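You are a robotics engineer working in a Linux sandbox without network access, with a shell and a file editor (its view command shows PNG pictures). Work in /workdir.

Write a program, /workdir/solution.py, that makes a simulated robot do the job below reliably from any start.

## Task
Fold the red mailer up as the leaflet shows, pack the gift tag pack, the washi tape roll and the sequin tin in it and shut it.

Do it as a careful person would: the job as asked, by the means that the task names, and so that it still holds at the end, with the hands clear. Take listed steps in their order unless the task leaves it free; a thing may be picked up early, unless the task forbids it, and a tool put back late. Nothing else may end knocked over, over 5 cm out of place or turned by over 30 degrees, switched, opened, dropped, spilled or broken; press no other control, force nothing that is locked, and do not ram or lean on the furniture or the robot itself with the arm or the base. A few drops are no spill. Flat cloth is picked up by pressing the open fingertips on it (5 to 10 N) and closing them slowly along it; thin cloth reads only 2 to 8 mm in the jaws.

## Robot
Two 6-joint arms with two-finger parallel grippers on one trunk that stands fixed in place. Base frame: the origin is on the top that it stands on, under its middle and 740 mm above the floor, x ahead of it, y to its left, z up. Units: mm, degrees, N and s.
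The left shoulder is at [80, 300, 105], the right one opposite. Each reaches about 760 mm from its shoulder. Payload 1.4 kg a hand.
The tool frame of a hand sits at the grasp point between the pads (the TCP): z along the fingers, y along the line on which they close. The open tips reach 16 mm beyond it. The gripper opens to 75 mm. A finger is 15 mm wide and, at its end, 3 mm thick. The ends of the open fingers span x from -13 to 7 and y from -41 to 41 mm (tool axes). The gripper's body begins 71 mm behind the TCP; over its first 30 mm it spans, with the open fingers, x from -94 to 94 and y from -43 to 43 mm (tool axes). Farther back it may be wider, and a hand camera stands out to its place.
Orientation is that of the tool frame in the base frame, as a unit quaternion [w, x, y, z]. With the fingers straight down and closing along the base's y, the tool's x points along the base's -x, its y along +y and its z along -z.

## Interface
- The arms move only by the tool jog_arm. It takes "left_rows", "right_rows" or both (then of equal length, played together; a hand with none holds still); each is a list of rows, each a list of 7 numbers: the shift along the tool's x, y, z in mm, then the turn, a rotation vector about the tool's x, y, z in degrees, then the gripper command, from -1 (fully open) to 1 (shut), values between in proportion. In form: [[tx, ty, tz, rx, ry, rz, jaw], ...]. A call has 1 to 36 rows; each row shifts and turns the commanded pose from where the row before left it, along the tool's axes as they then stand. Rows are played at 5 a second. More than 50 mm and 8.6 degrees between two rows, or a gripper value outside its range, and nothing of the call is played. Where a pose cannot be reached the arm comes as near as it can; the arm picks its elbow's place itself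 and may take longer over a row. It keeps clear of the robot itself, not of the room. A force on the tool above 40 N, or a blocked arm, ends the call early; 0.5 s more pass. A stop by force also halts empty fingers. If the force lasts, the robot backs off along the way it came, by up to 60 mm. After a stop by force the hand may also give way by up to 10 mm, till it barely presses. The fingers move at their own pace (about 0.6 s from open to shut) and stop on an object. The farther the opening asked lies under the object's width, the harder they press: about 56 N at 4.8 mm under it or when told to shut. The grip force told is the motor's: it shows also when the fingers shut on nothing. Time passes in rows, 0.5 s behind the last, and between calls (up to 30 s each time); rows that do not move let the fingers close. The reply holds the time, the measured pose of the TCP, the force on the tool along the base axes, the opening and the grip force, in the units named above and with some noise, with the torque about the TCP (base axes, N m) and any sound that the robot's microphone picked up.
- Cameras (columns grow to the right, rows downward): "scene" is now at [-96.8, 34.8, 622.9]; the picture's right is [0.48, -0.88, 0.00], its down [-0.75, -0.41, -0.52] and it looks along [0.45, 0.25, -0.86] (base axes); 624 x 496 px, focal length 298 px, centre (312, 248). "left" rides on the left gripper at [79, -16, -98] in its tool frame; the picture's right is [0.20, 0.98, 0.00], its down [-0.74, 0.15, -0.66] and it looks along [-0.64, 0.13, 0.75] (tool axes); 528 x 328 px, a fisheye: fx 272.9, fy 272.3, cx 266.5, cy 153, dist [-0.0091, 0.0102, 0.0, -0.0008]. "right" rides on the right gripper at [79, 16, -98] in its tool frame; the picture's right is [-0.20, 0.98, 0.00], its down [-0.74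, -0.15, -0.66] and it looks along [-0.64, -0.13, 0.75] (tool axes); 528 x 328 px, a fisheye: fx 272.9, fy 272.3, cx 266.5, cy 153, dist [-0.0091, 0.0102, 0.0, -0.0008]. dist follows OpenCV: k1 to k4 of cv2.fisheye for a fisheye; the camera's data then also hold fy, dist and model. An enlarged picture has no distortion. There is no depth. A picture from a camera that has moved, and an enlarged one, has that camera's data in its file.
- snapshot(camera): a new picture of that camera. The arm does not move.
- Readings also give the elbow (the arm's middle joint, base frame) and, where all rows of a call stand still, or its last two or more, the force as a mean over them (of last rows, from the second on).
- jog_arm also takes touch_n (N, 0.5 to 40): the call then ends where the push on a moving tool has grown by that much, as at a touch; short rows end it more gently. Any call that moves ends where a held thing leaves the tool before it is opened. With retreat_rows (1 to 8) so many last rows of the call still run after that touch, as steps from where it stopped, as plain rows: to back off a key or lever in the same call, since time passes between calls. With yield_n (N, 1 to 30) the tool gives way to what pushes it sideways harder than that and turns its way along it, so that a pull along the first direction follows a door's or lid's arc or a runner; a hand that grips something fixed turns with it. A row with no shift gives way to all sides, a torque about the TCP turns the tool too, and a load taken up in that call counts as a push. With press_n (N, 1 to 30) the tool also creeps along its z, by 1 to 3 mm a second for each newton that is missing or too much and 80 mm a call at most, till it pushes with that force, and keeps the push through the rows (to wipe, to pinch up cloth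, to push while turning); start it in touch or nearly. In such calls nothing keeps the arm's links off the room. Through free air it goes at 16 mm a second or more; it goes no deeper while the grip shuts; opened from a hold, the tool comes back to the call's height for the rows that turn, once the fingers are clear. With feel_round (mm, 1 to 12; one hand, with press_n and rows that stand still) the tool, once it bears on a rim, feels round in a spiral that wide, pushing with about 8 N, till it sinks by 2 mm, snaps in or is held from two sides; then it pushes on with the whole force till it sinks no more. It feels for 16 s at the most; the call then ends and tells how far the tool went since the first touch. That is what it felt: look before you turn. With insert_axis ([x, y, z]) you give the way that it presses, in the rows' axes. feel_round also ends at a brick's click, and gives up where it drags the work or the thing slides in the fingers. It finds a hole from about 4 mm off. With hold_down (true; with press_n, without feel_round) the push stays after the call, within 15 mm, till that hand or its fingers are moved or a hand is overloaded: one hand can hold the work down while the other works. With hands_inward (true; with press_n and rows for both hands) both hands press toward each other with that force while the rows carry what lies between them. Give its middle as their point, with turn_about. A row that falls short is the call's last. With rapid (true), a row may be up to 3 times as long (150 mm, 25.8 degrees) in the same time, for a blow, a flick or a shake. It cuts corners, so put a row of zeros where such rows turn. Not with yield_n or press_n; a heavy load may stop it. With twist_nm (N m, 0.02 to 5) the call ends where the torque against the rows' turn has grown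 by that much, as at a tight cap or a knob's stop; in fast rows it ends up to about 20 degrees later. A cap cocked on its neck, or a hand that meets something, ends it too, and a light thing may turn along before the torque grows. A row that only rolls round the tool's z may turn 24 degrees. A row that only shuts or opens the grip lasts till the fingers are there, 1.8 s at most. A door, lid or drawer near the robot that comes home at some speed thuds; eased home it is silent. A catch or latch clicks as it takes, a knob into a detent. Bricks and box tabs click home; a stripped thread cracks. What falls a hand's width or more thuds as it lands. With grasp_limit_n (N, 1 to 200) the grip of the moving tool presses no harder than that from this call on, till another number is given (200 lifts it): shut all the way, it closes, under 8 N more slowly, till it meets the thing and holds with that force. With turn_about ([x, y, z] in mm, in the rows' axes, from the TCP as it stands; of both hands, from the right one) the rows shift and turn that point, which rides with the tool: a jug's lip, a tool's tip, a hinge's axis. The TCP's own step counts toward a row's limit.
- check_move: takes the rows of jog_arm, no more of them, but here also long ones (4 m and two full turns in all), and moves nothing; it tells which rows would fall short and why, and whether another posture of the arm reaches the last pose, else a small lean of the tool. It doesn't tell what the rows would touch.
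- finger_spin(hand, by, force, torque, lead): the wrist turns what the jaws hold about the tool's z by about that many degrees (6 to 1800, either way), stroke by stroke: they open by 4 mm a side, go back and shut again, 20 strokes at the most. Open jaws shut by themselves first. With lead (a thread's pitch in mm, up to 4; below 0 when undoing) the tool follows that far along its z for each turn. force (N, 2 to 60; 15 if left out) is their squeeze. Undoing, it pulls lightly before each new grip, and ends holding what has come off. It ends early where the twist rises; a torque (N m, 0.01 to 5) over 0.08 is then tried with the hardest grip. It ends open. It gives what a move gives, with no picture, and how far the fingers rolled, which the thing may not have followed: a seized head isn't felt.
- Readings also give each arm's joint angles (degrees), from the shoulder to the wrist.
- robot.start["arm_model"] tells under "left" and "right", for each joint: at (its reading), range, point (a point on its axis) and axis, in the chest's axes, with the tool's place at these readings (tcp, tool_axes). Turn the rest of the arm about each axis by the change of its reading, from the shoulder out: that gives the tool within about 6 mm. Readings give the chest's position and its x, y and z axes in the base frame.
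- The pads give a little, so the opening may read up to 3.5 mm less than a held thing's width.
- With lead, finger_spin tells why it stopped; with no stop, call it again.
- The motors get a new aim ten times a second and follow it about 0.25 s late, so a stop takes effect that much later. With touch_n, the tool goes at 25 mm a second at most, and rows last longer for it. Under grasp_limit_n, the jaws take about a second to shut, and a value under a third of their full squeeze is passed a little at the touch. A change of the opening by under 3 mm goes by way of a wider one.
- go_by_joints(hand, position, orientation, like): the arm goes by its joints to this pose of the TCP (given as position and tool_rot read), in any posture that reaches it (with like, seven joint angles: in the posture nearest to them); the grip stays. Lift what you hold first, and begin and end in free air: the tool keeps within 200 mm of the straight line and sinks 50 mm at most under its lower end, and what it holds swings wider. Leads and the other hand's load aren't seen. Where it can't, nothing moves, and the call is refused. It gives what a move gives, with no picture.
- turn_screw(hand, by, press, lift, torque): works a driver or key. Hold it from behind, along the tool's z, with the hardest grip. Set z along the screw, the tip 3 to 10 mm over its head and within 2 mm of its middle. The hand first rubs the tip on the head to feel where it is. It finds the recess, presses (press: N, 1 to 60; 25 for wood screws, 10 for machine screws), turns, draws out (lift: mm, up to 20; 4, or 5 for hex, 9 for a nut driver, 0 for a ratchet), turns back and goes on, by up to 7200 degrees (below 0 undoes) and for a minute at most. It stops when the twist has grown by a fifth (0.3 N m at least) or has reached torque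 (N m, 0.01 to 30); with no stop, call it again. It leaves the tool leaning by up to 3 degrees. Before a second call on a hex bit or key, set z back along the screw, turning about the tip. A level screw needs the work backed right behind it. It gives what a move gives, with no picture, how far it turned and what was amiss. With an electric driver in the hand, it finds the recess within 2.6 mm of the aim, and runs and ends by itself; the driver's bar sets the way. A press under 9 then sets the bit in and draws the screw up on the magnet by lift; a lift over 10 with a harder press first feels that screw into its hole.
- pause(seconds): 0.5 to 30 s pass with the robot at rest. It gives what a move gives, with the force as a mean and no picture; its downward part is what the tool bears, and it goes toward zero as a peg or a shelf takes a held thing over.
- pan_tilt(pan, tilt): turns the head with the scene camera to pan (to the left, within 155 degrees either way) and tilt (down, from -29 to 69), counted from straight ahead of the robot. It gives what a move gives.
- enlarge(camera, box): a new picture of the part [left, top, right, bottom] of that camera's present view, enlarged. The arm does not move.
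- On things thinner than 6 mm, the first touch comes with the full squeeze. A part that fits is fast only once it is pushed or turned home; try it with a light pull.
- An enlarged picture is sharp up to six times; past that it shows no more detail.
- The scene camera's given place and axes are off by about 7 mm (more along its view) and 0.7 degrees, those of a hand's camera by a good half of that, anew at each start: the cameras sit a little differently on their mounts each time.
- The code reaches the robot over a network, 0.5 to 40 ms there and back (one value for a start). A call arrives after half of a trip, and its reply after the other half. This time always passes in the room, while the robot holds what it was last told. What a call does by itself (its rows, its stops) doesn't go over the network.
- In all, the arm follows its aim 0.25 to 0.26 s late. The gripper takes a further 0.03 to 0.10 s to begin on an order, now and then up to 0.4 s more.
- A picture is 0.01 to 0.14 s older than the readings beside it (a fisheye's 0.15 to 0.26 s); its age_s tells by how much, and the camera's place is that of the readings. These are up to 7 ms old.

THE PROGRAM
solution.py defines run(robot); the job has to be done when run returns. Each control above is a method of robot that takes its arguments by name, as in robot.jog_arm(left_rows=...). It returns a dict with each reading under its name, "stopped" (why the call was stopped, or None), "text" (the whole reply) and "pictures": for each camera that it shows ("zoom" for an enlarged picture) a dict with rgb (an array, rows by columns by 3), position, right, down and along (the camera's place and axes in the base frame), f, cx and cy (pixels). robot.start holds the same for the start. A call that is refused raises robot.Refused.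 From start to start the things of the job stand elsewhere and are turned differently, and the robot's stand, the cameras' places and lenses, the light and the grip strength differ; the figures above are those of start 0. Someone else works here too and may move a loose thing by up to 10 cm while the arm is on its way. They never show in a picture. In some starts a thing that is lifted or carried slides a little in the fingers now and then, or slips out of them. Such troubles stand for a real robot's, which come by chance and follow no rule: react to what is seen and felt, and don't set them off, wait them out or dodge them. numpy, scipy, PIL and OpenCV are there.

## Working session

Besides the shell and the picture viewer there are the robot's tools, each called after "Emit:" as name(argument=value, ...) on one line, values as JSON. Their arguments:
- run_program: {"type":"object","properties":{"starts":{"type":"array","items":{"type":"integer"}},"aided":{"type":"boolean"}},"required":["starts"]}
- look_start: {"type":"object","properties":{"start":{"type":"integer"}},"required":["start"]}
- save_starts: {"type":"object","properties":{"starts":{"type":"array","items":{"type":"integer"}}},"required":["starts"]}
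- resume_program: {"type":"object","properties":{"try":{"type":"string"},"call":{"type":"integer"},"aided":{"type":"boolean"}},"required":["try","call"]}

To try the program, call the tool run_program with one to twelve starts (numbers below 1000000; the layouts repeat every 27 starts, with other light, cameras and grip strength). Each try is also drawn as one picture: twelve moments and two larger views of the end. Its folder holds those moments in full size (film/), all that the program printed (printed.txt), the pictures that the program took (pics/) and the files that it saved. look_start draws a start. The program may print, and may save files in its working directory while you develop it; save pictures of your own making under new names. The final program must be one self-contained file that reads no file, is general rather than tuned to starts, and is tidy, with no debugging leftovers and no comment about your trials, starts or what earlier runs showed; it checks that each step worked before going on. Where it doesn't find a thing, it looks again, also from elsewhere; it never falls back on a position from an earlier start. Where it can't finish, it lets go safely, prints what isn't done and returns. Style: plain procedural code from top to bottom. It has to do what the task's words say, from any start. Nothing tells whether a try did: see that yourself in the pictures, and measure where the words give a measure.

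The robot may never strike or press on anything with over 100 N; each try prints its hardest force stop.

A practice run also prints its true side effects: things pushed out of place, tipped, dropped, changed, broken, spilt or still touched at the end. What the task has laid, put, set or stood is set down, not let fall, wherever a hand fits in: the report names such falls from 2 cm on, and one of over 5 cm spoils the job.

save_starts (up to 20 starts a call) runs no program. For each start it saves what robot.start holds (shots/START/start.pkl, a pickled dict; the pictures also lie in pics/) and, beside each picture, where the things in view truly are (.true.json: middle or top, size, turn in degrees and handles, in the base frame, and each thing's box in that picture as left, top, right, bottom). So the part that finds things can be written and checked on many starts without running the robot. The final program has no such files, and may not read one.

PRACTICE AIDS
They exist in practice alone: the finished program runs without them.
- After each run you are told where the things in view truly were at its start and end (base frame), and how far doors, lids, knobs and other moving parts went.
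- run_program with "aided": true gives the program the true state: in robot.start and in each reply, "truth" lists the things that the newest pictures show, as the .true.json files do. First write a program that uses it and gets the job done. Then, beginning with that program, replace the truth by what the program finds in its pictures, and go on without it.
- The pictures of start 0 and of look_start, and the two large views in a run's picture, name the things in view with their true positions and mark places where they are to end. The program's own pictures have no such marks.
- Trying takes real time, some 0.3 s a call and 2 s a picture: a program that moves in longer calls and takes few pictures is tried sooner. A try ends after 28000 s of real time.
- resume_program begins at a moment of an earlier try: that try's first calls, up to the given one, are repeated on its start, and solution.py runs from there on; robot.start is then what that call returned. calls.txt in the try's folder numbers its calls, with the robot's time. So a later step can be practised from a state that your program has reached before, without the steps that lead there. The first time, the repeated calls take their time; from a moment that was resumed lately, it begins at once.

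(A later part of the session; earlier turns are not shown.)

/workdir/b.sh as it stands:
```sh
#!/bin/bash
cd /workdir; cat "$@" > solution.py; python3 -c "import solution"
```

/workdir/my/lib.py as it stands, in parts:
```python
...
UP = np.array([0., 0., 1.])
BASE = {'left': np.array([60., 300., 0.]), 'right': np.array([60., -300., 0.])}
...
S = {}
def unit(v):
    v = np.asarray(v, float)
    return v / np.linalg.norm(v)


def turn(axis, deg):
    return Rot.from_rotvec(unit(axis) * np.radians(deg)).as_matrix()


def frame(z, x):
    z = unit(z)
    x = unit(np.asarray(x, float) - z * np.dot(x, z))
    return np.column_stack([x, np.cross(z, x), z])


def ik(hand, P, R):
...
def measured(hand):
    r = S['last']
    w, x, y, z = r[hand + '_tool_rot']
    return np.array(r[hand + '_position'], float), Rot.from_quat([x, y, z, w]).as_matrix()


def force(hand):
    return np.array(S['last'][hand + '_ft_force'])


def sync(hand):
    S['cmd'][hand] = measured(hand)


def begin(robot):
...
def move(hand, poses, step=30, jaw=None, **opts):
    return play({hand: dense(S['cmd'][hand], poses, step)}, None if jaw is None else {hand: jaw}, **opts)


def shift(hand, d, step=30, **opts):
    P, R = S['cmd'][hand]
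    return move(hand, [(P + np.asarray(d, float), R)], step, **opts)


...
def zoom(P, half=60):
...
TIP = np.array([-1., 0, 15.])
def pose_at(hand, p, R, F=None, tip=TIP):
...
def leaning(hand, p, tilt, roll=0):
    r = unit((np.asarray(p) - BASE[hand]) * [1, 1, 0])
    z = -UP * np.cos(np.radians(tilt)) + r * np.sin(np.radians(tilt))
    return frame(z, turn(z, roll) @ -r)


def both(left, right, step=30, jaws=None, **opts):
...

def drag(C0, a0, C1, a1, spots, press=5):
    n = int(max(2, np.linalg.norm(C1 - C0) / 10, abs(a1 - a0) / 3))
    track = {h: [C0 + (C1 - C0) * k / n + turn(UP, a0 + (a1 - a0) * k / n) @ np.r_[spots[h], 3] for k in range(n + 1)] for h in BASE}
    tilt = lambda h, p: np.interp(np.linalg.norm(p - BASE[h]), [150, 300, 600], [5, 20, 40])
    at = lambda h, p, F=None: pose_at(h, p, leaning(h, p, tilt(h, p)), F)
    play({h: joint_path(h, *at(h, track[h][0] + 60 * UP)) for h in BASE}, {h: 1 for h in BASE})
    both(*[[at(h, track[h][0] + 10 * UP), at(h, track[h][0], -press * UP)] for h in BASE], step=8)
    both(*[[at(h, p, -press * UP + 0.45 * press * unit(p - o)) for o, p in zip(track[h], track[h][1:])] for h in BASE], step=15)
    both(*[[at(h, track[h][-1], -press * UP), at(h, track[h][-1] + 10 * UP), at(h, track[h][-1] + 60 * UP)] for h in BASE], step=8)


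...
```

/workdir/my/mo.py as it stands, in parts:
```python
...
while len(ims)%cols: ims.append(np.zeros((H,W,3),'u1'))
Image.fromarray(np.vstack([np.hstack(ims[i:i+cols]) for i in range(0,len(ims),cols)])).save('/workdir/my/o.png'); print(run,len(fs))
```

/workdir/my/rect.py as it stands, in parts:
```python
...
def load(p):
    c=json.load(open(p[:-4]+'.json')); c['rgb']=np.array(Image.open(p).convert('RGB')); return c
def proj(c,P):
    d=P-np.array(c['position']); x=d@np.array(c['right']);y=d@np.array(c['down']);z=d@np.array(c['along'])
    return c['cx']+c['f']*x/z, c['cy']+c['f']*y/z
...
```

View /workdir/my/blank.png

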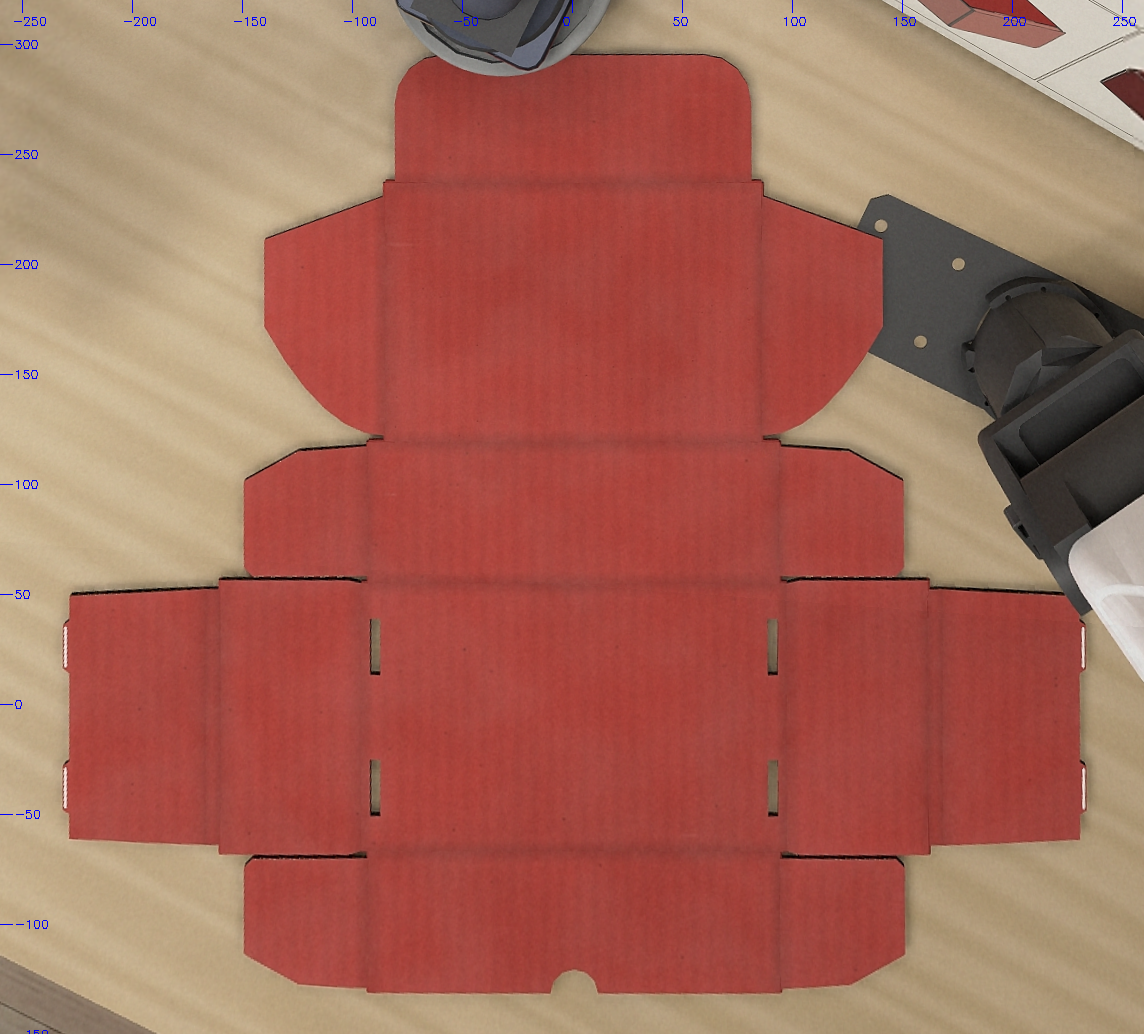

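View /workdir/my/leaf.png

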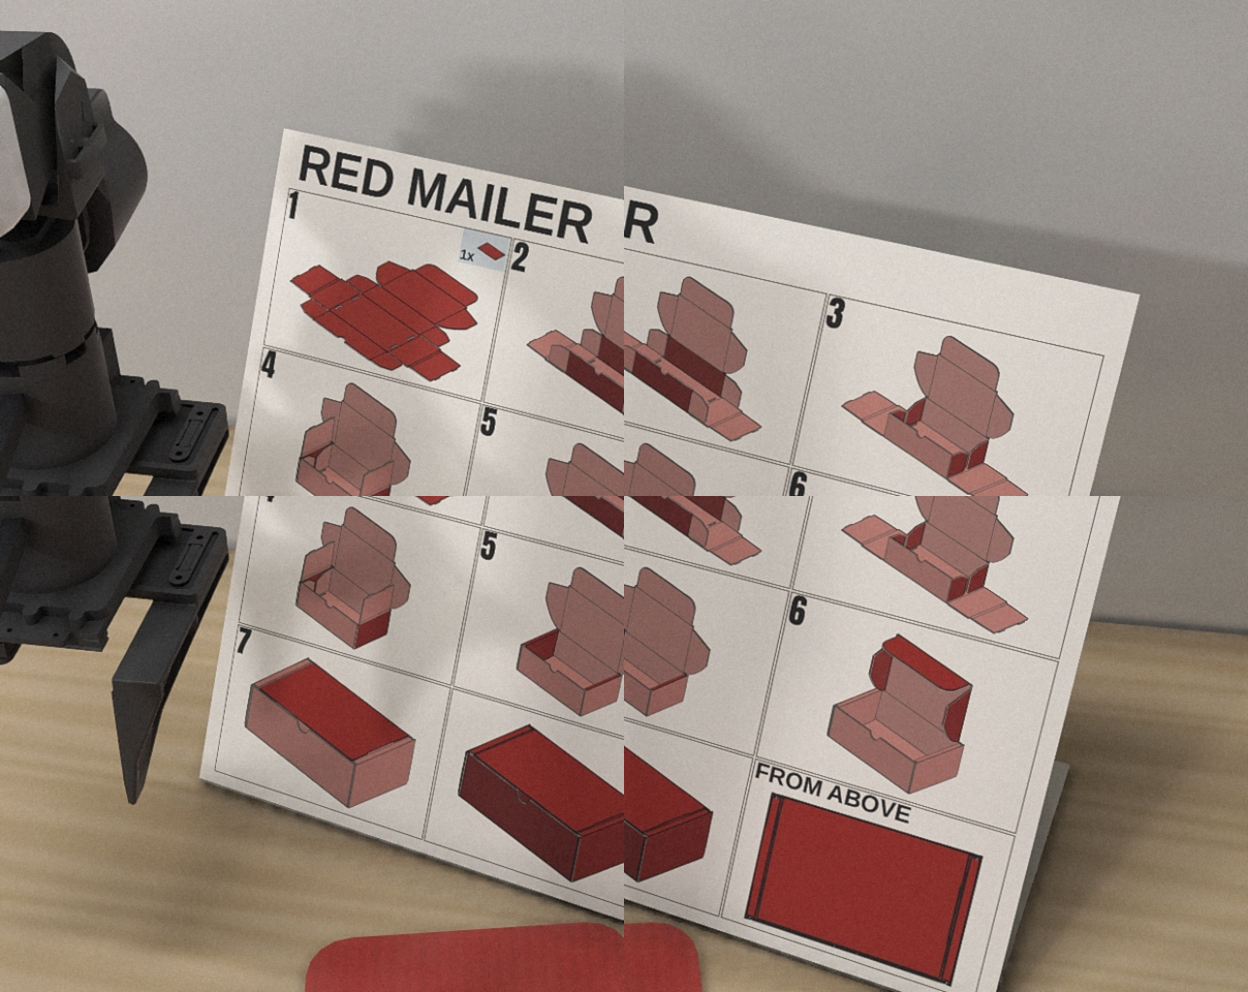

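View /workdir/start0/pics/000_scene.png

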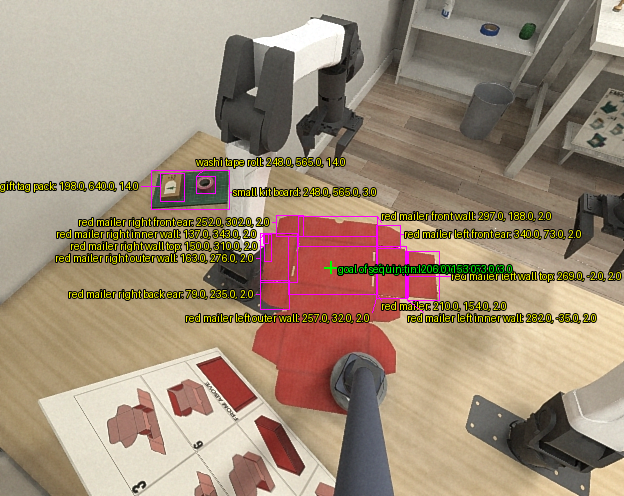

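View /workdir/my/g.png

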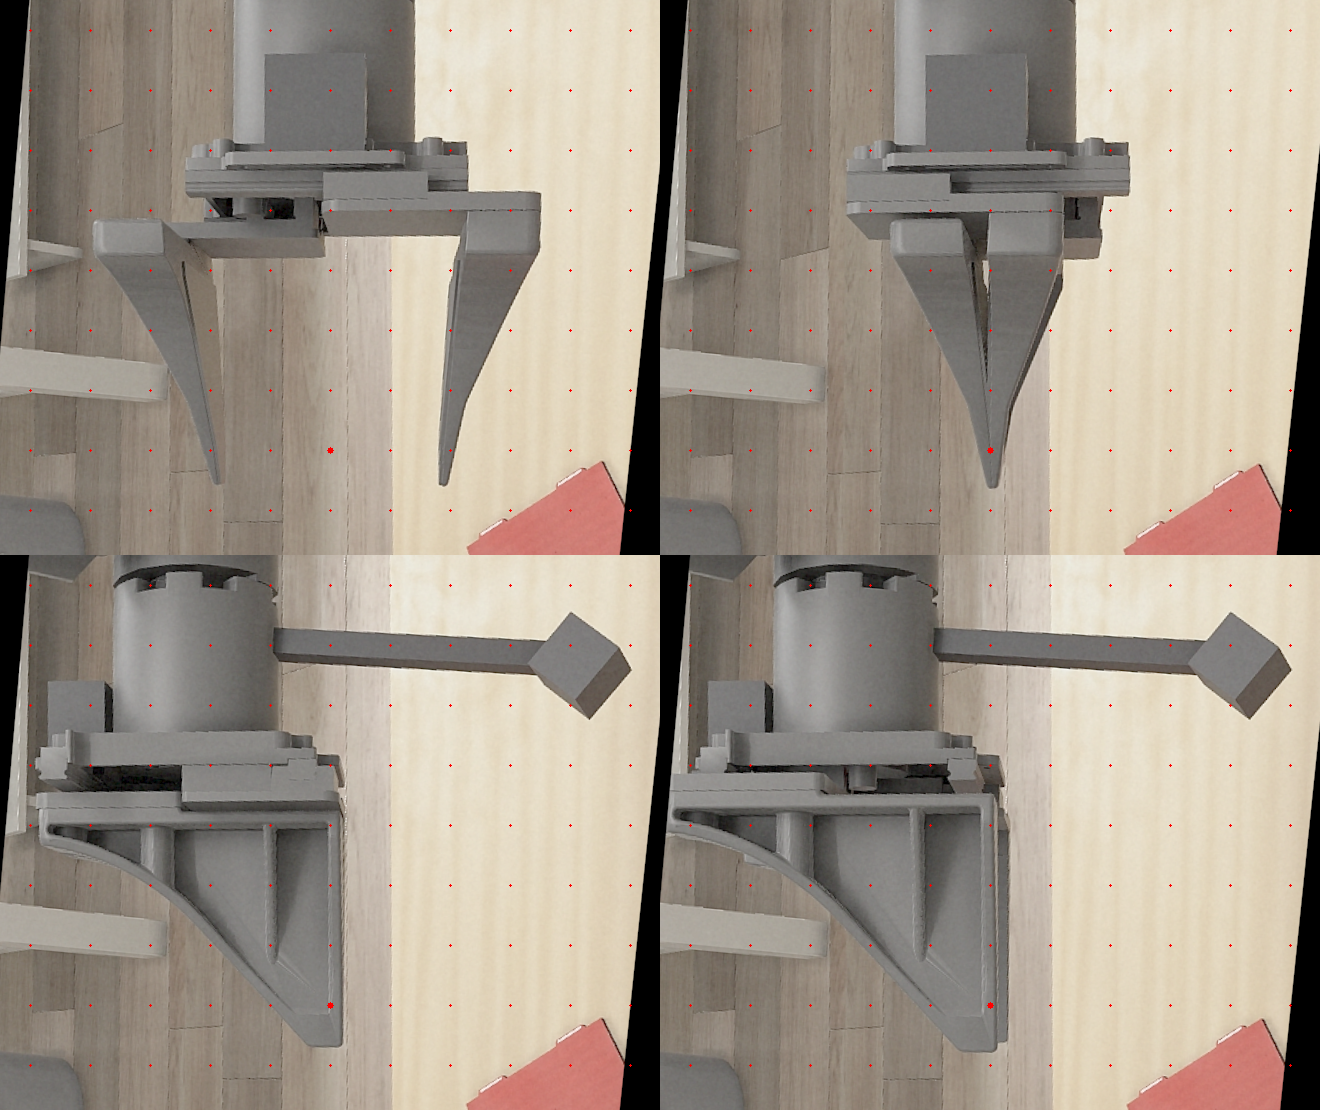

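```bash
cd /workdir; cat > my/top.py <<'E'
import sys;sys.path.insert(0,'/workdir/my')
from rect import *
ims=[]
for s in range(27):
    c=load(f'/workdir/shots/{s}/pics/000_scene.png')
    k=0.22
    Y,X=np.meshgrid(np.arange(750,-450,-1/k),np.arange(700,-200,-1/k))
    u,v=proj(c,np.stack([X,Y,0*X],-1))
    im=cv2.remap(c['rgb'],u.astype('f4'),v.astype('f4'),cv2.INTER_LINEAR)
    for x in (300,400,500): cv2.line(im,(0,int((700-x)*k)),(999,int((700-x)*k)),(0,0,255) if x==400 else (0,255,255),1)
    cv2.line(im,(int(750*k),0),(int(750*k),999),(0,255,255),1)
    cv2.putText(im,str(s),(3,14),0,.5,(255,0,255),2)
    ims.append(im)
ims+= [0*ims[0]]*3
Image.fromarray(np.vstack([np.hstack(ims[i:i+6]) for i in range(0,30,6)])).save('/workdir/my/o.png')
E
python3 my/top.py; ls shots/0 shots/0/pics; python3 -c "
import json;d=json.load(open('/workdir/shots/0/pics/000_scene.true.json'));print(json.dumps(d)[:1500])"
```

```text
shots/0:
pics
start.pkl

shots/0/pics:
000_left.json
000_left.png
000_left.true.json
000_right.json
000_right.png
000_right.true.json
000_scene.json
000_scene.png
000_scene.true.json
{"time_s": 0.0, "things": [{"name": "red mailer", "centre": [210.0, 154.0, 2.0], "size": [196.0, 123.0, 3.0], "yaw": 111.0, "tilt": 0, "foot_top_z": [0.0, 3.0], "box": [288, 236, 377, 294]}, {"name": "gift tag pack", "centre": [198.0, 640.0, 14.0], "size": [80.0, 50.0, 16.0], "yaw": 37.0, "tilt": 0, "foot_top_z": [6.0, 22.0], "box": [160, 173, 184, 201]}, {"name": "red mailer inside", "top": [206.0, 153.0, 3.0], "size": [152.0, 96.0], "yaw": 111.0}, {"name": "washi tape roll", "centre": [248.0, 565.0, 14.0], "size": [46.0, 45.0, 16.0], "yaw": 34.0, "tilt": 0, "foot_top_z": [6.0, 22.0], "box": [196, 176, 215, 193]}, {"name": "sequin tin", "centre": [299.0, 491.0, 14.0], "size":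 [50.0, 50.0, 16.0], "yaw": 34.0, "tilt": 0, "foot_top_z": [6.0, 22.0]}, {"name": "red mailer right front ear", "centre": [252.0, 302.0, 2.0], "handles": [[241.0, 321.0, 2.0]], "moves": "turns", "axis": [0.93, 0.36, 0.0], "pivot": [264.0, 277.0, 2.0], "now": -0.0, "shut_open": [90.0, 0.0], "box": [276, 215, 303, 236]}, {"name": "red mailer front wall", "centre": [297.0, 188.0, 2.0], "moves": "turns", "axis": [0.36, -0.93, 0.0], "pivot": [267.0, 176.0, 2.0], "now": 0.0, "shut_open": [90.0, 0.0], "box": [298, 216, 377, 246]}, {"name": "red mailer left front ear", "centre": [340.0, 73.0, 2.0], "handles": [[344.0, 51.0, 2.0]], "moves": "turns", "axis": [-0.93, -0.36, 0.0], "pivot": [332.0, 100.0, 2.0], "now": -0.0, "shut_open": [90.0, 0.0], "box": [376, 225, 400, 248]}, {"name": "red mailer right outer wall"
```

View /workdir/my/o.png

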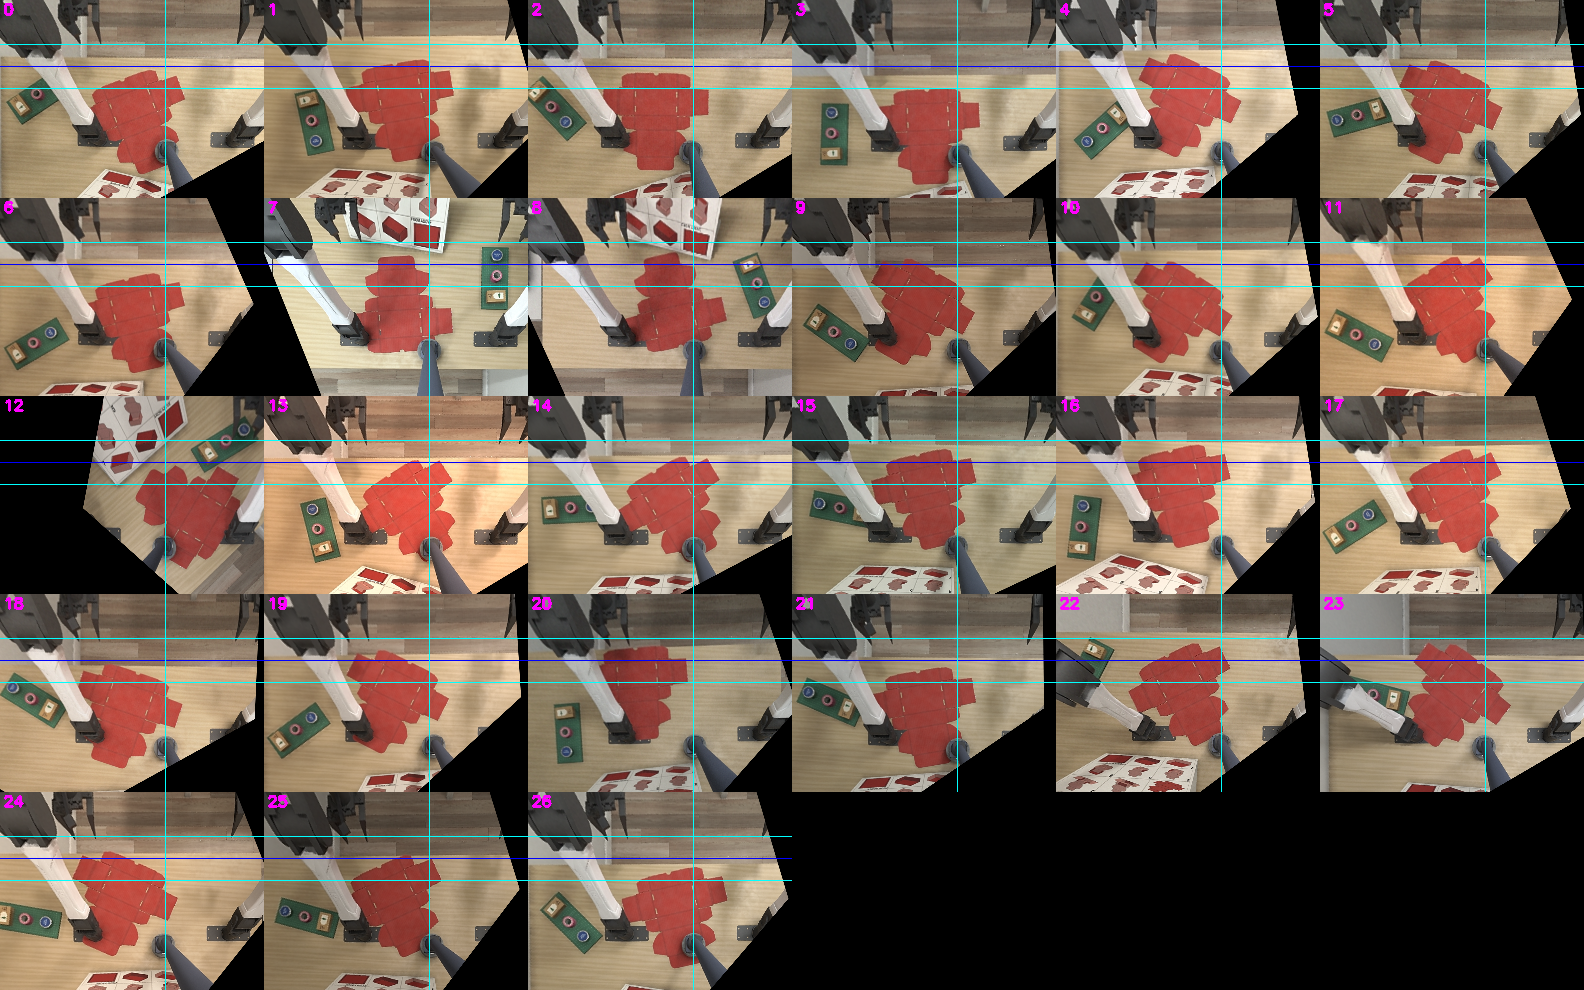

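```bash
cd /workdir; tail -3 runs/020_start22/calls.txt; tail -c 900 runs/020_start22/printed.txt; ls runs/020_start22; tail -c 1500 runs/012_start22/printed.txt
```

```text
110 307.0 s pause
111 307.0 s snapshot
112 307.0 s enlarge
 T ([277.0, -8.0, 2.0], 34.0, 0) FW=40
 l tip [252.2  41.7  -3. ] cmd [216.   92.  -56.2] F [-5.5  6.3 28.3] w 0.0
push [-74.4  37.9] [-4.5 -0.5] 73.9 0 | rel [-127.2   10.3] [ 1.4 -0.3] 39.6 0 | [278.0, -9.0, 2.0]
push [-67.1  39.6] [-6.  -0.7] 85.7 0 | rel [-127.6    9.4] [1.  0.3] 42.1 0 | [278.0, -10.0, 2.0]
push [-58.5  37.5] [-5.5  0. ] 100.5 0 | rel [-129.8   10.7] [ 1.1 -0.1] 48.9 0 | [278.0, -10.0, 2.0]
push [-47.6  36.3] [-6.5  0.3] 119.4 0 | rel [-128.5   10.8] [ 1.9 -0.8] 59.3 0 | [278.0, -10.0, 2.0]
push [-37.4  33.7] [-6.2  0.7] 134.4 0 | rel [-128.4   10.9] [1.9 0. ] 68.3 0 | [278.0, -11.0, 2.0]
push [-37.8  28.8] [-12.7   4.8] 138.4 0 | rel [-128.7    9.4] [ 1.1 -0.2] 74.9 0 | [279.0, -11.0, 2.0]
30s [-129.8   10.1] [0.2 0.1] 74.9 0 | 60s [-130.4   10.4] [-0.1  1.2] 74.9 0 | calls.txt
film
film.png
pics
printed.txt
solution.py
 T ([305.0, 182.0, 2.0], 116.0, 0) 
(array([280.2,  54.4,   0. ]), np.float64(52.199999999999996), {'left': array([ 60., -35.]), 'right': array([-130.,   35.])})
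 T ([301.0, 79.0, 2.0], 78.0, 0) 
(array([260., -50.,   0.]), np.float64(0.0), {'left': array([ 0., 92.]), 'right': array([-130.,  -35.])})
STOP None [('left hand out of reach, approached as far as the arm can', 'row 3 (row 3: the arm would meet the other arm; short by 15.0 mm and 2.0 degrees)'), ('right hand out of reach, approached as far as the arm can', 'row 3 (row 3: the arm would meet the other arm; short by 11.0 mm and 2.0 degrees)')]
STOP None [('left hand out of reach, approached as far as the arm can', 'row 1 (row 1: the arm would meet the other arm; short by 8.0 mm and 1.0 degrees)')]
STOP None [('left hand out of reach, approached as far as the arm can', 'row 1 (row 1: the arm would meet the other arm; short by 11.0 mm and 1.0 degrees)')]
 T ([301.0, 79.0, 2.0], 78.0, 0) 
(array([260., -50.,   0.]), np.float64(0.0), {'left': array([ 0., 92.]), 'right': array([-130.,  -35.])})
STOP None [('right hand out of reach, approached as far as the arm can', 'row 3 (row 3: the arm would meet the other arm; short by 24.0 mm and 4.0 degrees)')]
 T ([318.0, 6.0, 2.0], 58.0, 0) 
(array([260., -50.,   0.]), np.float64(0.0), {'left': array([ 60., 150.]), 'right': array([-60., -35.])})
 T ([305.0, -51.0, 2.0], 29.0, 0) 
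```

```bash
cd /workdir; mkdir -p my/old; mv my/e[1-6].py my/old/; cp my/lib.py my/old/lib0.py
python3 - <<'E'
s=open('/workdir/my/lib.py').read()
s=s[:s.index('def drag(')]
s+='''def panel_table():
    span = lambda x, y0, y1: [(-x, y0), (x, y0), (x, y1), (-x, y1)]
    table = {'floor': (None, 0, (0, 0), span(98.3, -61.5, 61.5)),
             'front': ('floor', 61.5, (0, -1), span(95, -125.5, -61.5)),
             'back': ('floor', 61.5, (0, 1), span(95, 61.5, 126.5)),
             'lid': ('back', 126.5, (0, 1), span(87, 126.5, 245.7)),
             'tuck': ('lid', 245.7, (0, 1), [(-81, 245.7), (81, 245.7), (81, 286), (76, 298), (64, 304), (-64, 304), (-76, 298), (-81, 286)])}
    for s in (1, -1):
        side = lambda points, t=1: [(s * x, t * y) for x, y in points]
        ear = [(95, 64), (150.5, 64), (150.5, 108), (125, 122), (95, 124)]
        table.update({('front ear', s): ('front', 95, (s, 0), side(ear, -1)),
                      ('back ear', s): ('back', 95, (s, 0), side(ear)),
                      ('wing', s): ('lid', 87, (s, 0), side([(87, 127), (105, 133), (125, 152), (141, 177), (141, 219), (87, 239)])),
                      ('outer', s): ('floor', 98.3, (s, 0), side([(98.3, -61.5), (163.3, -61.5), (163.3, 61.5), (98.3, 61.5)])),
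                      ('top', s): (('outer', s), 163.3, (s, 0), side([(163.3, -58), (170.1, -58), (170.1, 58), (163.3, 58)])),
                      ('inner', s): (('top', s), 170.1, (s, 0), side([(170.1, -58), (231, -55.5), (231, 55.5), (170.1, 58)]))})
    return {k: (parent, at, np.array([*d, 0.]), np.array([(x, y, 1.5) for x, y in outline])) for k, (parent, at, d, outline) in table.items()}


PANELS = panel_table()


def fold(box):
    placed = {}
    for name, (parent, at, d, _) in PANELS.items():
        if parent is None:
            placed[name] = turn(UP, box['yaw']), np.array([box['x'], box['y'], 0.])
            continue
        R, t = placed[parent]
        hinge = d * at + 1.5 * UP
        Q = turn(np.cross(d, UP), box.get(name, 0))
        placed[name] = R @ Q, t + R @ (hinge - Q @ hinge)
    return placed


def on(box, name, x, y, z=1.5):
    R, t = fold(box)[name]
    return t + R @ np.array([x, y, z], float)
'''
open('/workdir/my/lib.py','w').write(s)
E
cat > my/geo.py <<'E'
import sys;sys.path.insert(0,'/workdir/my')
from lib import *
from PIL import Image
def hand_solids(hand,gap):
    out={}
    for s in (1,-1):
        g=gap/2
        out['fing%+d'%s]=np.array([(x,s*(g+t*k),z) for x,z,t in [(5,15,2.5),(-7,15,2.5),(5,-15,7),(-37,-15,7),(5,-70,24),(-95,-70,24),(-95,-57,20)] for k in (0,1)],float)
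    bx=lambda a,b:np.array([(x,y,z) for x in (a[0],b[0]) for y in (a[1],b[1]) for z in (a[2],b[2])],float)
    out['rack']=bx((-95,-gap/2-32,-85),(5,gap/2+32,-68))
    out['body']=bx((-95,-47,-100),(5,47,-72))
    t=np.linspace(0,2*np.pi,9)[:-1]
    out['motor']=np.array([(-44+31*np.cos(a),31*np.sin(a),z) for a in t for z in (-100,-195)])
    cy=-16 if hand=='left' else 16
    out['cam']=np.array([(79+a,cy+b,-98+c) for a,c in [(17,0),(-17,0),(0,17),(0,-17)] for b in (-13,13)],float)
    out['stalk']=np.array([(x,y+b,z+c) for x,y,z in [(-15,0,-118),(70,cy,-100)] for b in (-5,5) for c in (-5,5)],float)
    return out
def fill(V,n=5):
    t=np.linspace(0,1,n+1)[1:-1,None,None]
    i,j=np.triu_indices(len(V),1)
    return np.vstack([V,(V[i]*(1-t)+V[j]*t).reshape(-1,3)])
def links(hand,P,R):
    az,sh,el,wr,side,roll=np.radians(ik(hand,P,R)[0])
    r=np.array([np.cos(az),np.sin(az),0]); along=lambda a:r*np.sin(a)+UP*np.cos(a)
    s=BASE[hand]+20*r+105*UP; e=s+264*along(sh); j=e+252.2*along(sh+el-np.radians(13.76)); w=j+74*along(sh+el+wr)
    x0=along(sh+el+wr+np.pi/2)
    cam=P+R@[79,-16 if hand=='left' else 16,-98]
    return dict(base=(BASE[hand],BASE[hand]+105*UP,45),upper=(s,e,35),fore=(e,j,35),wrist=(j,w,35),m5=(w,w-55*x0,30),motor=(w,w+80*R[:,2],32),body=(P+R@[-75,0,-72],P+R@[-15,0,-72],45),fing=(P+R@[-30,0,-50],P+R@[0,0,10],20),cam=(cam,cam,18),stalk=(P+R@[-20,0,-118],cam,6))
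def segd(a,b):
    t=np.linspace(0,1,12)[:,None]; A=a[0]+(a[1]-a[0])*t; d=b[1]-b[0]
    s=np.clip((A-b[0])@d/max(d@d,1e-9),0,1)[:,None]
    return np.linalg.norm(A-b[0]-s*d,axis=1).min()-a[2]-b[2]
POLE=(np.array([-10,0,0.]),np.array([-70,0,600.]),25)
def poly_dist(pts,name,placed):
    R,t=placed[name]; L=(pts-t)@R; V=PANELS[name][3][:,:2]
    e=np.roll(V,-1,0)-V; d=L[:,None,:2]-V
    s=np.clip((d*e).sum(2)/(e*e).sum(1),0,1); dist=np.linalg.norm(d-s[...,None]*e,axis=2).min(1)
    cr=e[:,0]*d[...,1]-e[:,1]*d[...,0]; ins=(cr>=0).all(1)|(cr<=0).all(1)
    return np.hypot(np.where(ins,0,dist),L[:,2]-1.5)-1.5
def selfclear(poses):
    L={h:links(h,*poses[h]) for h in poses}; c={}
    for h in L:
        for a in ['body','fing','cam','motor','stalk']:
            for b in ['base','upper']: c[h[0]+'.'+a+'-'+b]=segd(L[h][a],L[h][b])
        for a in L[h]: c[h[0]+'.'+a+'-pole']=segd(L[h][a],POLE)
    if len(L)==2:
        for a in L['left']:
            for b in L['right']: c['l.'+a+'-r.'+b]=segd(L['left'][a],L['right'][b])
    k=min(c,key=c.get); return k,round(c[k])
def report(poses,gaps,box=None,lim=12,tag=''):
    out=[tag]
    for h,(P,R) in poses.items():
        q,sl=ik(h,P,R); out.append(f'{h[0]} q={np.round(q).astype(int)} sl={sl:.0f}')
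        pts={k:P+fill(V,8)@R.T for k,V in hand_solids(h,gaps[h]).items()}
        for k,(a,b,r) in links(h,P,R).items():
            if k in('fore','wrist','m5'): pts[k]=(np.linspace(a,b,12)[:,None]+r*np.vstack([np.eye(3),-np.eye(3)])).reshape(-1,3)
        near=[f'{k}/table {p[:,2].min():.0f}' for k,p in pts.items() if p[:,2].min()<lim and not k.startswith('fing')]
        if box:
            pl=fold(box)
            for k,p in pts.items():
                for n in PANELS:
                    d=poly_dist(p,n,pl).min()
                    if d<lim and (pl[n][0][2,2]<0.999 or not k.startswith('fing')): near.append(f"{k}/{n if isinstance(n,str) else n[0]+'%+d'%n[1]} {d:.0f}")
        out.append(', '.join(near))
    out.append('self %s %d'%selfclear(poses)); print(' | '.join(out))
def draw(poses,gaps,box,views=((60,25),(150,25),(90,89)),scale=0.9,size=(440,400),centre=None):
    from scipy.spatial import ConvexHull
    ims=[]; C=np.array([box['x'],box['y'],70.]) if centre is None else centre
    polys=[]
    pl=fold(box)
    for n,(R,t) in pl.items():
        V=PANELS[n][3]@R.T+t; m=V.mean(0)
        for a,b in zip(V,np.roll(V,-1,0)):
            ab=(a+b)/2
            for tri in ([m,(m+a)/2,(m+ab)/2],[m,(m+b)/2,(m+ab)/2],[(m+a)/2,a,ab,(m+ab)/2],[(m+b)/2,b,ab,(m+ab)/2]): polys.append((np.array(tri),(230,70,60),R[:,2]))
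    for h,(P,R) in poses.items():
        so=[P+V@R.T for V in hand_solids(h,gaps[h]).values()]
        for k,(a,b,r) in links(h,P,R).items():
            if k in('base','upper','fore','wrist','m5'): so.append((np.array([a,b])[:,None]+0.8*r*np.vstack([np.eye(3),-np.eye(3)])).reshape(-1,3))
        for V in so:
            H=ConvexHull(V,qhull_options='QJ')
            for s,e in zip(H.simplices,H.equations): polys.append((V[s],(110,140,230) if h=='left' else (110,200,120),e[:3]))
    for az,el in views:
        v=turn(UP,az)@np.array([np.cos(np.radians(el)),0,np.sin(np.radians(el))]); r=unit(np.cross(UP,v)); u=np.cross(v,r)
        im=np.full((size[1],size[0],3),245,'u1'); zb=np.full(size[::-1],-1e9)
        for V,col,n in polys:
            p=np.stack([size[0]/2+scale*(V-C)@r,size[1]/2-scale*(V-C)@u],1); dep=(V-C)@v
            x0,y0=np.maximum(np.floor(p.min(0)).astype(int),0); x1,y1=np.minimum(np.ceil(p.max(0)).astype(int)+1,size)
            if x1<=x0 or y1<=y0 or abs(n@v)<0.02: continue
            m=np.zeros((y1-y0,x1-x0),'u1'); cv2.fillConvexPoly(m,np.round((p-[x0,y0])*16).astype('i4'),1,shift=4)
            Y,X=np.mgrid[y0:y1,x0:x1]; d=dep[0]-((X-p[0,0])*(n@r)-(Y-p[0,1])*(n@u))/scale/(n@v)
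            k=(m>0)&(d>zb[y0:y1,x0:x1]); zb[y0:y1,x0:x1][k]=d[k]; im[y0:y1,x0:x1][k]=np.array(col)*(0.45+0.55*abs(n@unit(v+0.6*UP+0.3*r)))
        ims.append(im)
    return np.hstack(ims)
def show(ims): Image.fromarray(np.vstack(ims)).save('/workdir/my/o.png')
E
cat > /tmp/t.py <<'E'
from geo import *
def tool(B,z,y,hand,p):
    z=unit(B@np.array(z,float)); y=B@np.array(y,float)
    c=[frame(z,np.cross(s*y,z)) for s in (1,-1)]
    return max(c,key=lambda R:ik(hand,*pose_at(hand,p,R))[1])
box=dict(x=250,y=-110,yaw=0,front=45,back=110)
B=turn(UP,0)
h=on(box,'floor',0,15,3); w=on(box,'back',0,115,0)
s,c=np.sin(np.radians(35)),np.cos(np.radians(35))
ps={'right':pose_at('right',h,tool(B,(0,s,-c),(0,1,0),'right',h)),'left':pose_at('left',w,tool(B,(0,-c,-s),(0,0,1),'left',w))}
g={'left':0,'right':0}
report(ps,g,box); show([draw(ps,g,box)])
E
PYTHONPATH=my python3 /tmp/t.py
```

```text
Traceback (most recent call last):
  File "/tmp/t.py", line 1, in <module>
    from geo import *
  File "/workdir/my/geo.py", line 2, in <module>
    from lib import *
  File "/workdir/my/lib.py", line 1, in <module>
    import numpy as np, pickle, cv2
ModuleNotFoundError: No module named 'cv2'
```

View /workdir/my/o.png

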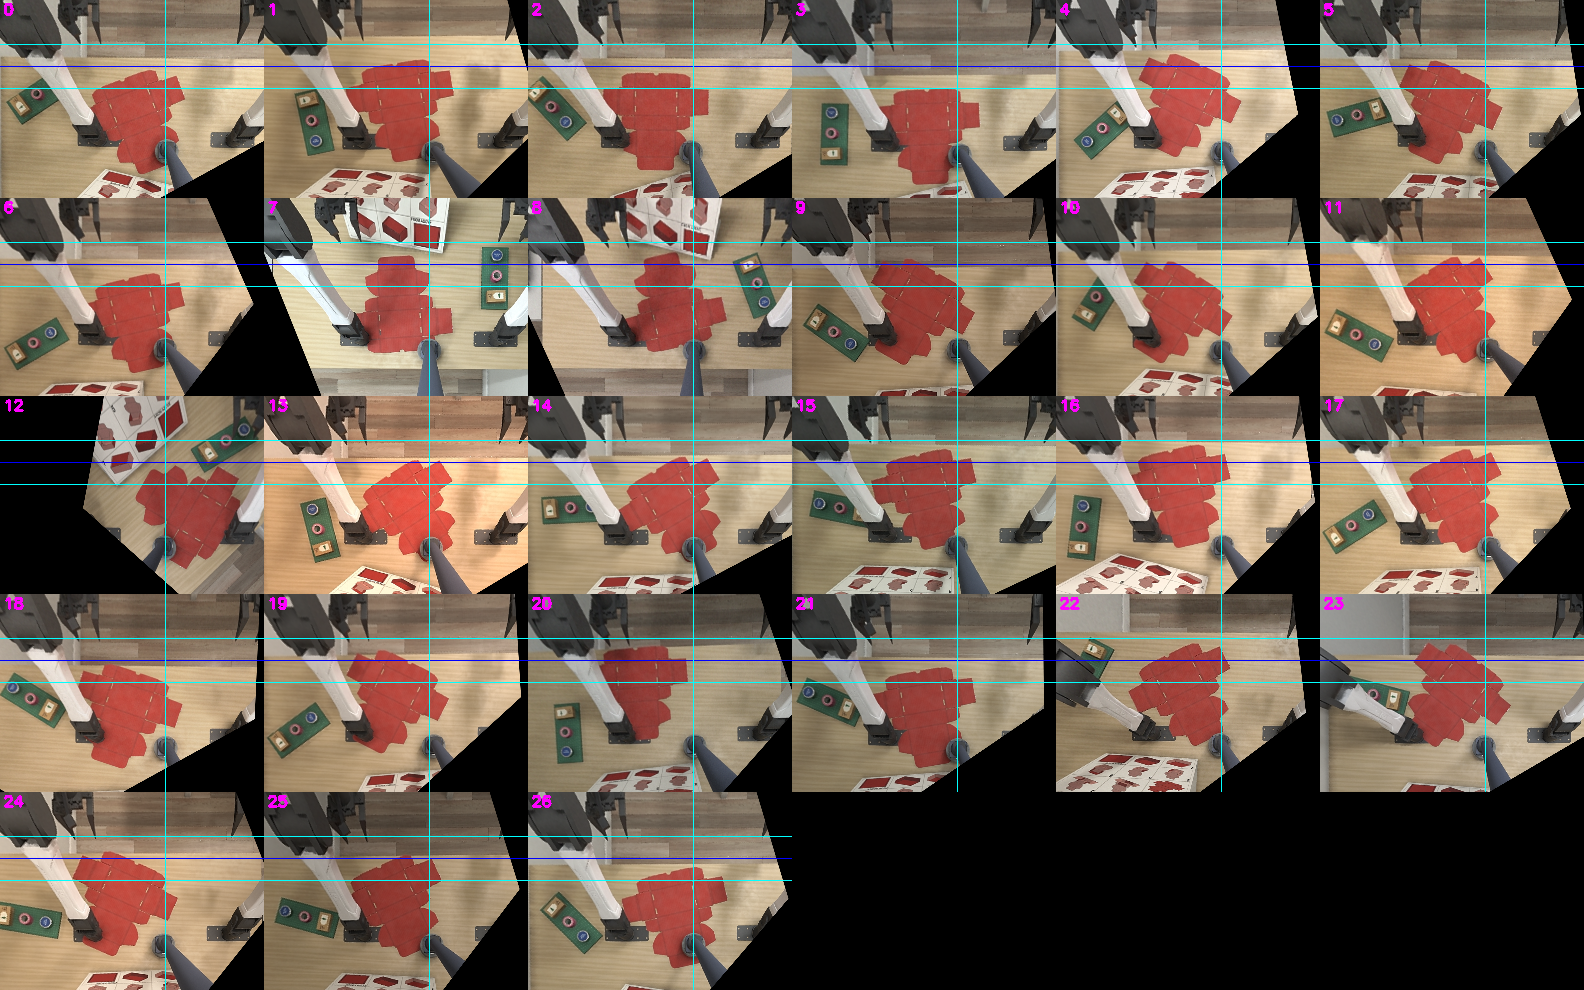

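```bash
cd /workdir; cp /tmp/t.py my/t.py; python3 my/t.py
```

```text
 | r q=[ 23   2 137  25  32  28] sl=38 |  | l q=[-43  10 131  -6 -37 -58] sl=44 | fing+1/back 0, fing+1/lid 10, fing-1/back -1, fing-1/lid 7 | self l.fing-r.fing 18
```

View /workdir/my/o.png

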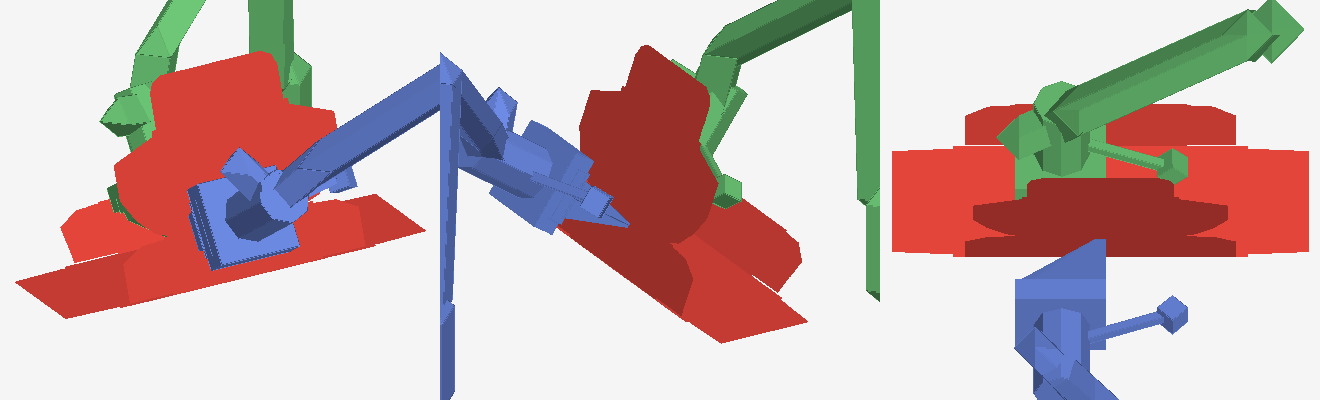

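```bash
cd /workdir; cat >> my/lib.py <<'E'


def tool(hand, p, z, y):
    z = unit(z)
    return max((frame(z, np.cross(s * np.asarray(y, float), z)) for s in (1, -1)), key=lambda R: ik(hand, *pose_at(hand, p, R))[1])


def lean(d, deg):
    return -UP * np.cos(np.radians(deg)) + unit(d) * np.sin(np.radians(deg))
E
cat > my/dbg.py <<'E'

KNOWN = {}
NAMES = {'front wall': 'front', 'back wall': 'back', 'lid': 'lid', 'tuck flap': 'tuck'}
for _s, _n in ((1, 'right '), (-1, 'left ')):
    for _a, _b in (('front ear', 'front ear'), ('back ear', 'back ear'), ('lid wing', 'wing'), ('outer wall', 'outer'), ('wall top', 'top'), ('inner wall', 'inner')):
        NAMES[_n + _a] = (_b, _s)
def learn(r):
    for t in r.get('truth') or []: KNOWN[t['name']] = t
def tb():
    m = KNOWN['red mailer']
    box = dict(x=m['centre'][0], y=m['centre'][1], yaw=m['yaw'])
    for n, k in NAMES.items():
        if 'red mailer ' + n in KNOWN: box[k] = KNOWN['red mailer ' + n]['now']
    return box
def short(k): return k[0].upper() if isinstance(k, str) else ''.join(w[0] for w in k[0].split()) + '+-'[k[1] < 0]
def ts():
    b = tb(); m = KNOWN['red mailer']
    return f"({b['x']:.0f},{b['y']:.0f},{b['yaw']:.0f}" + (f" t{m['tilt']:.0f} z{m['centre'][2]:.0f}" if m['tilt'] or m['centre'][2] > 2 else '') + ') ' + ' '.join(f'{short(k)}{v:.0f}' for k, v in b.items() if k in PANELS and abs(v) > 1)
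def tip_at(hand, tip=TIP):
    P, R = measured(hand)
    return P + R @ tip
def st(hand, tag='', tip=TIP):
    b = tb(); B = turn(UP, b['yaw'])
    i = lambda v: ','.join('%.0f' % a for a in v)
    print(tag, hand[0], i(B.T @ (tip_at(hand, tip) - [b['x'], b['y'], 0])), 'F', i(B.T @ force(hand)), ts())
LOG = []
_note = note
def note(r):
    learn(r)
    if 'cmd' in S: LOG.append((dict(S['cmd']), {k: v for k, v in r.items() if k not in ('pictures', 'text')}))
    return _note(r)
_snap = snap
def snap(cam='scene'):
    c = _snap(cam); learn(S); return c
def dump(): pickle.dump(LOG, open('log.pkl', 'wb'))
def axes(b):
    B = turn(UP, b['yaw']); return B[:, 0], B[:, 1]
E
cat > my/e7.py <<'E'
def run(robot):
    begin(robot); note(robot.pause(seconds=0.5)); sync('left'); sync('right'); snap()
    b=tb(); ex,ey=axes(b); C=on(b,'floor',0,0,0)
    shift('left',40*UP)
    h=C+35*ey+10*ex
    Rl=leaning('left',h,42)
    hold=lambda N:pose_at('left',h+3*UP,Rl,-14*UP-(2+0.7*N)*ey)
    move('left',[pose_at('left',h+40*UP,Rl),pose_at('left',h+15*UP,Rl),pose_at('left',h+3*UP,Rl,-5*UP),hold(0)],step=10); st('left')
    R=frame(lean(ey+0.6*ex,40),-ex)
    pt=lambda y,z,F=None:pose_at('right',C-35*ex+y*ey+z*UP,R,None if F is None else F[0]*ey+F[1]*UP)
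    move('right',[pt(-145,15)])
    for N,T in [(6,30),(14,1),(14,30),(26,1)]:
        both([hold(0),hold(3),hold(6),hold(6)],[pt(-125,15),pt(-95,40,(3,1)),pt(-50,48,(6,0)),pt(-30,38,(0.7*N,-0.7*N))],step=8); st('right',f'push{N}')
        note(robot.pause(seconds=T)); st('right',f'{T}s')
        both([hold(3),hold(0),hold(0)],[pt(-50,48),pt(-95,40),pt(-125,15)],step=10); st('right','rel')
    snap(); zoom(C-60*ey+30*UP,80)
E
./b.sh my/lib.py my/dbg.py my/e7.py
```

```text
(no output)
```

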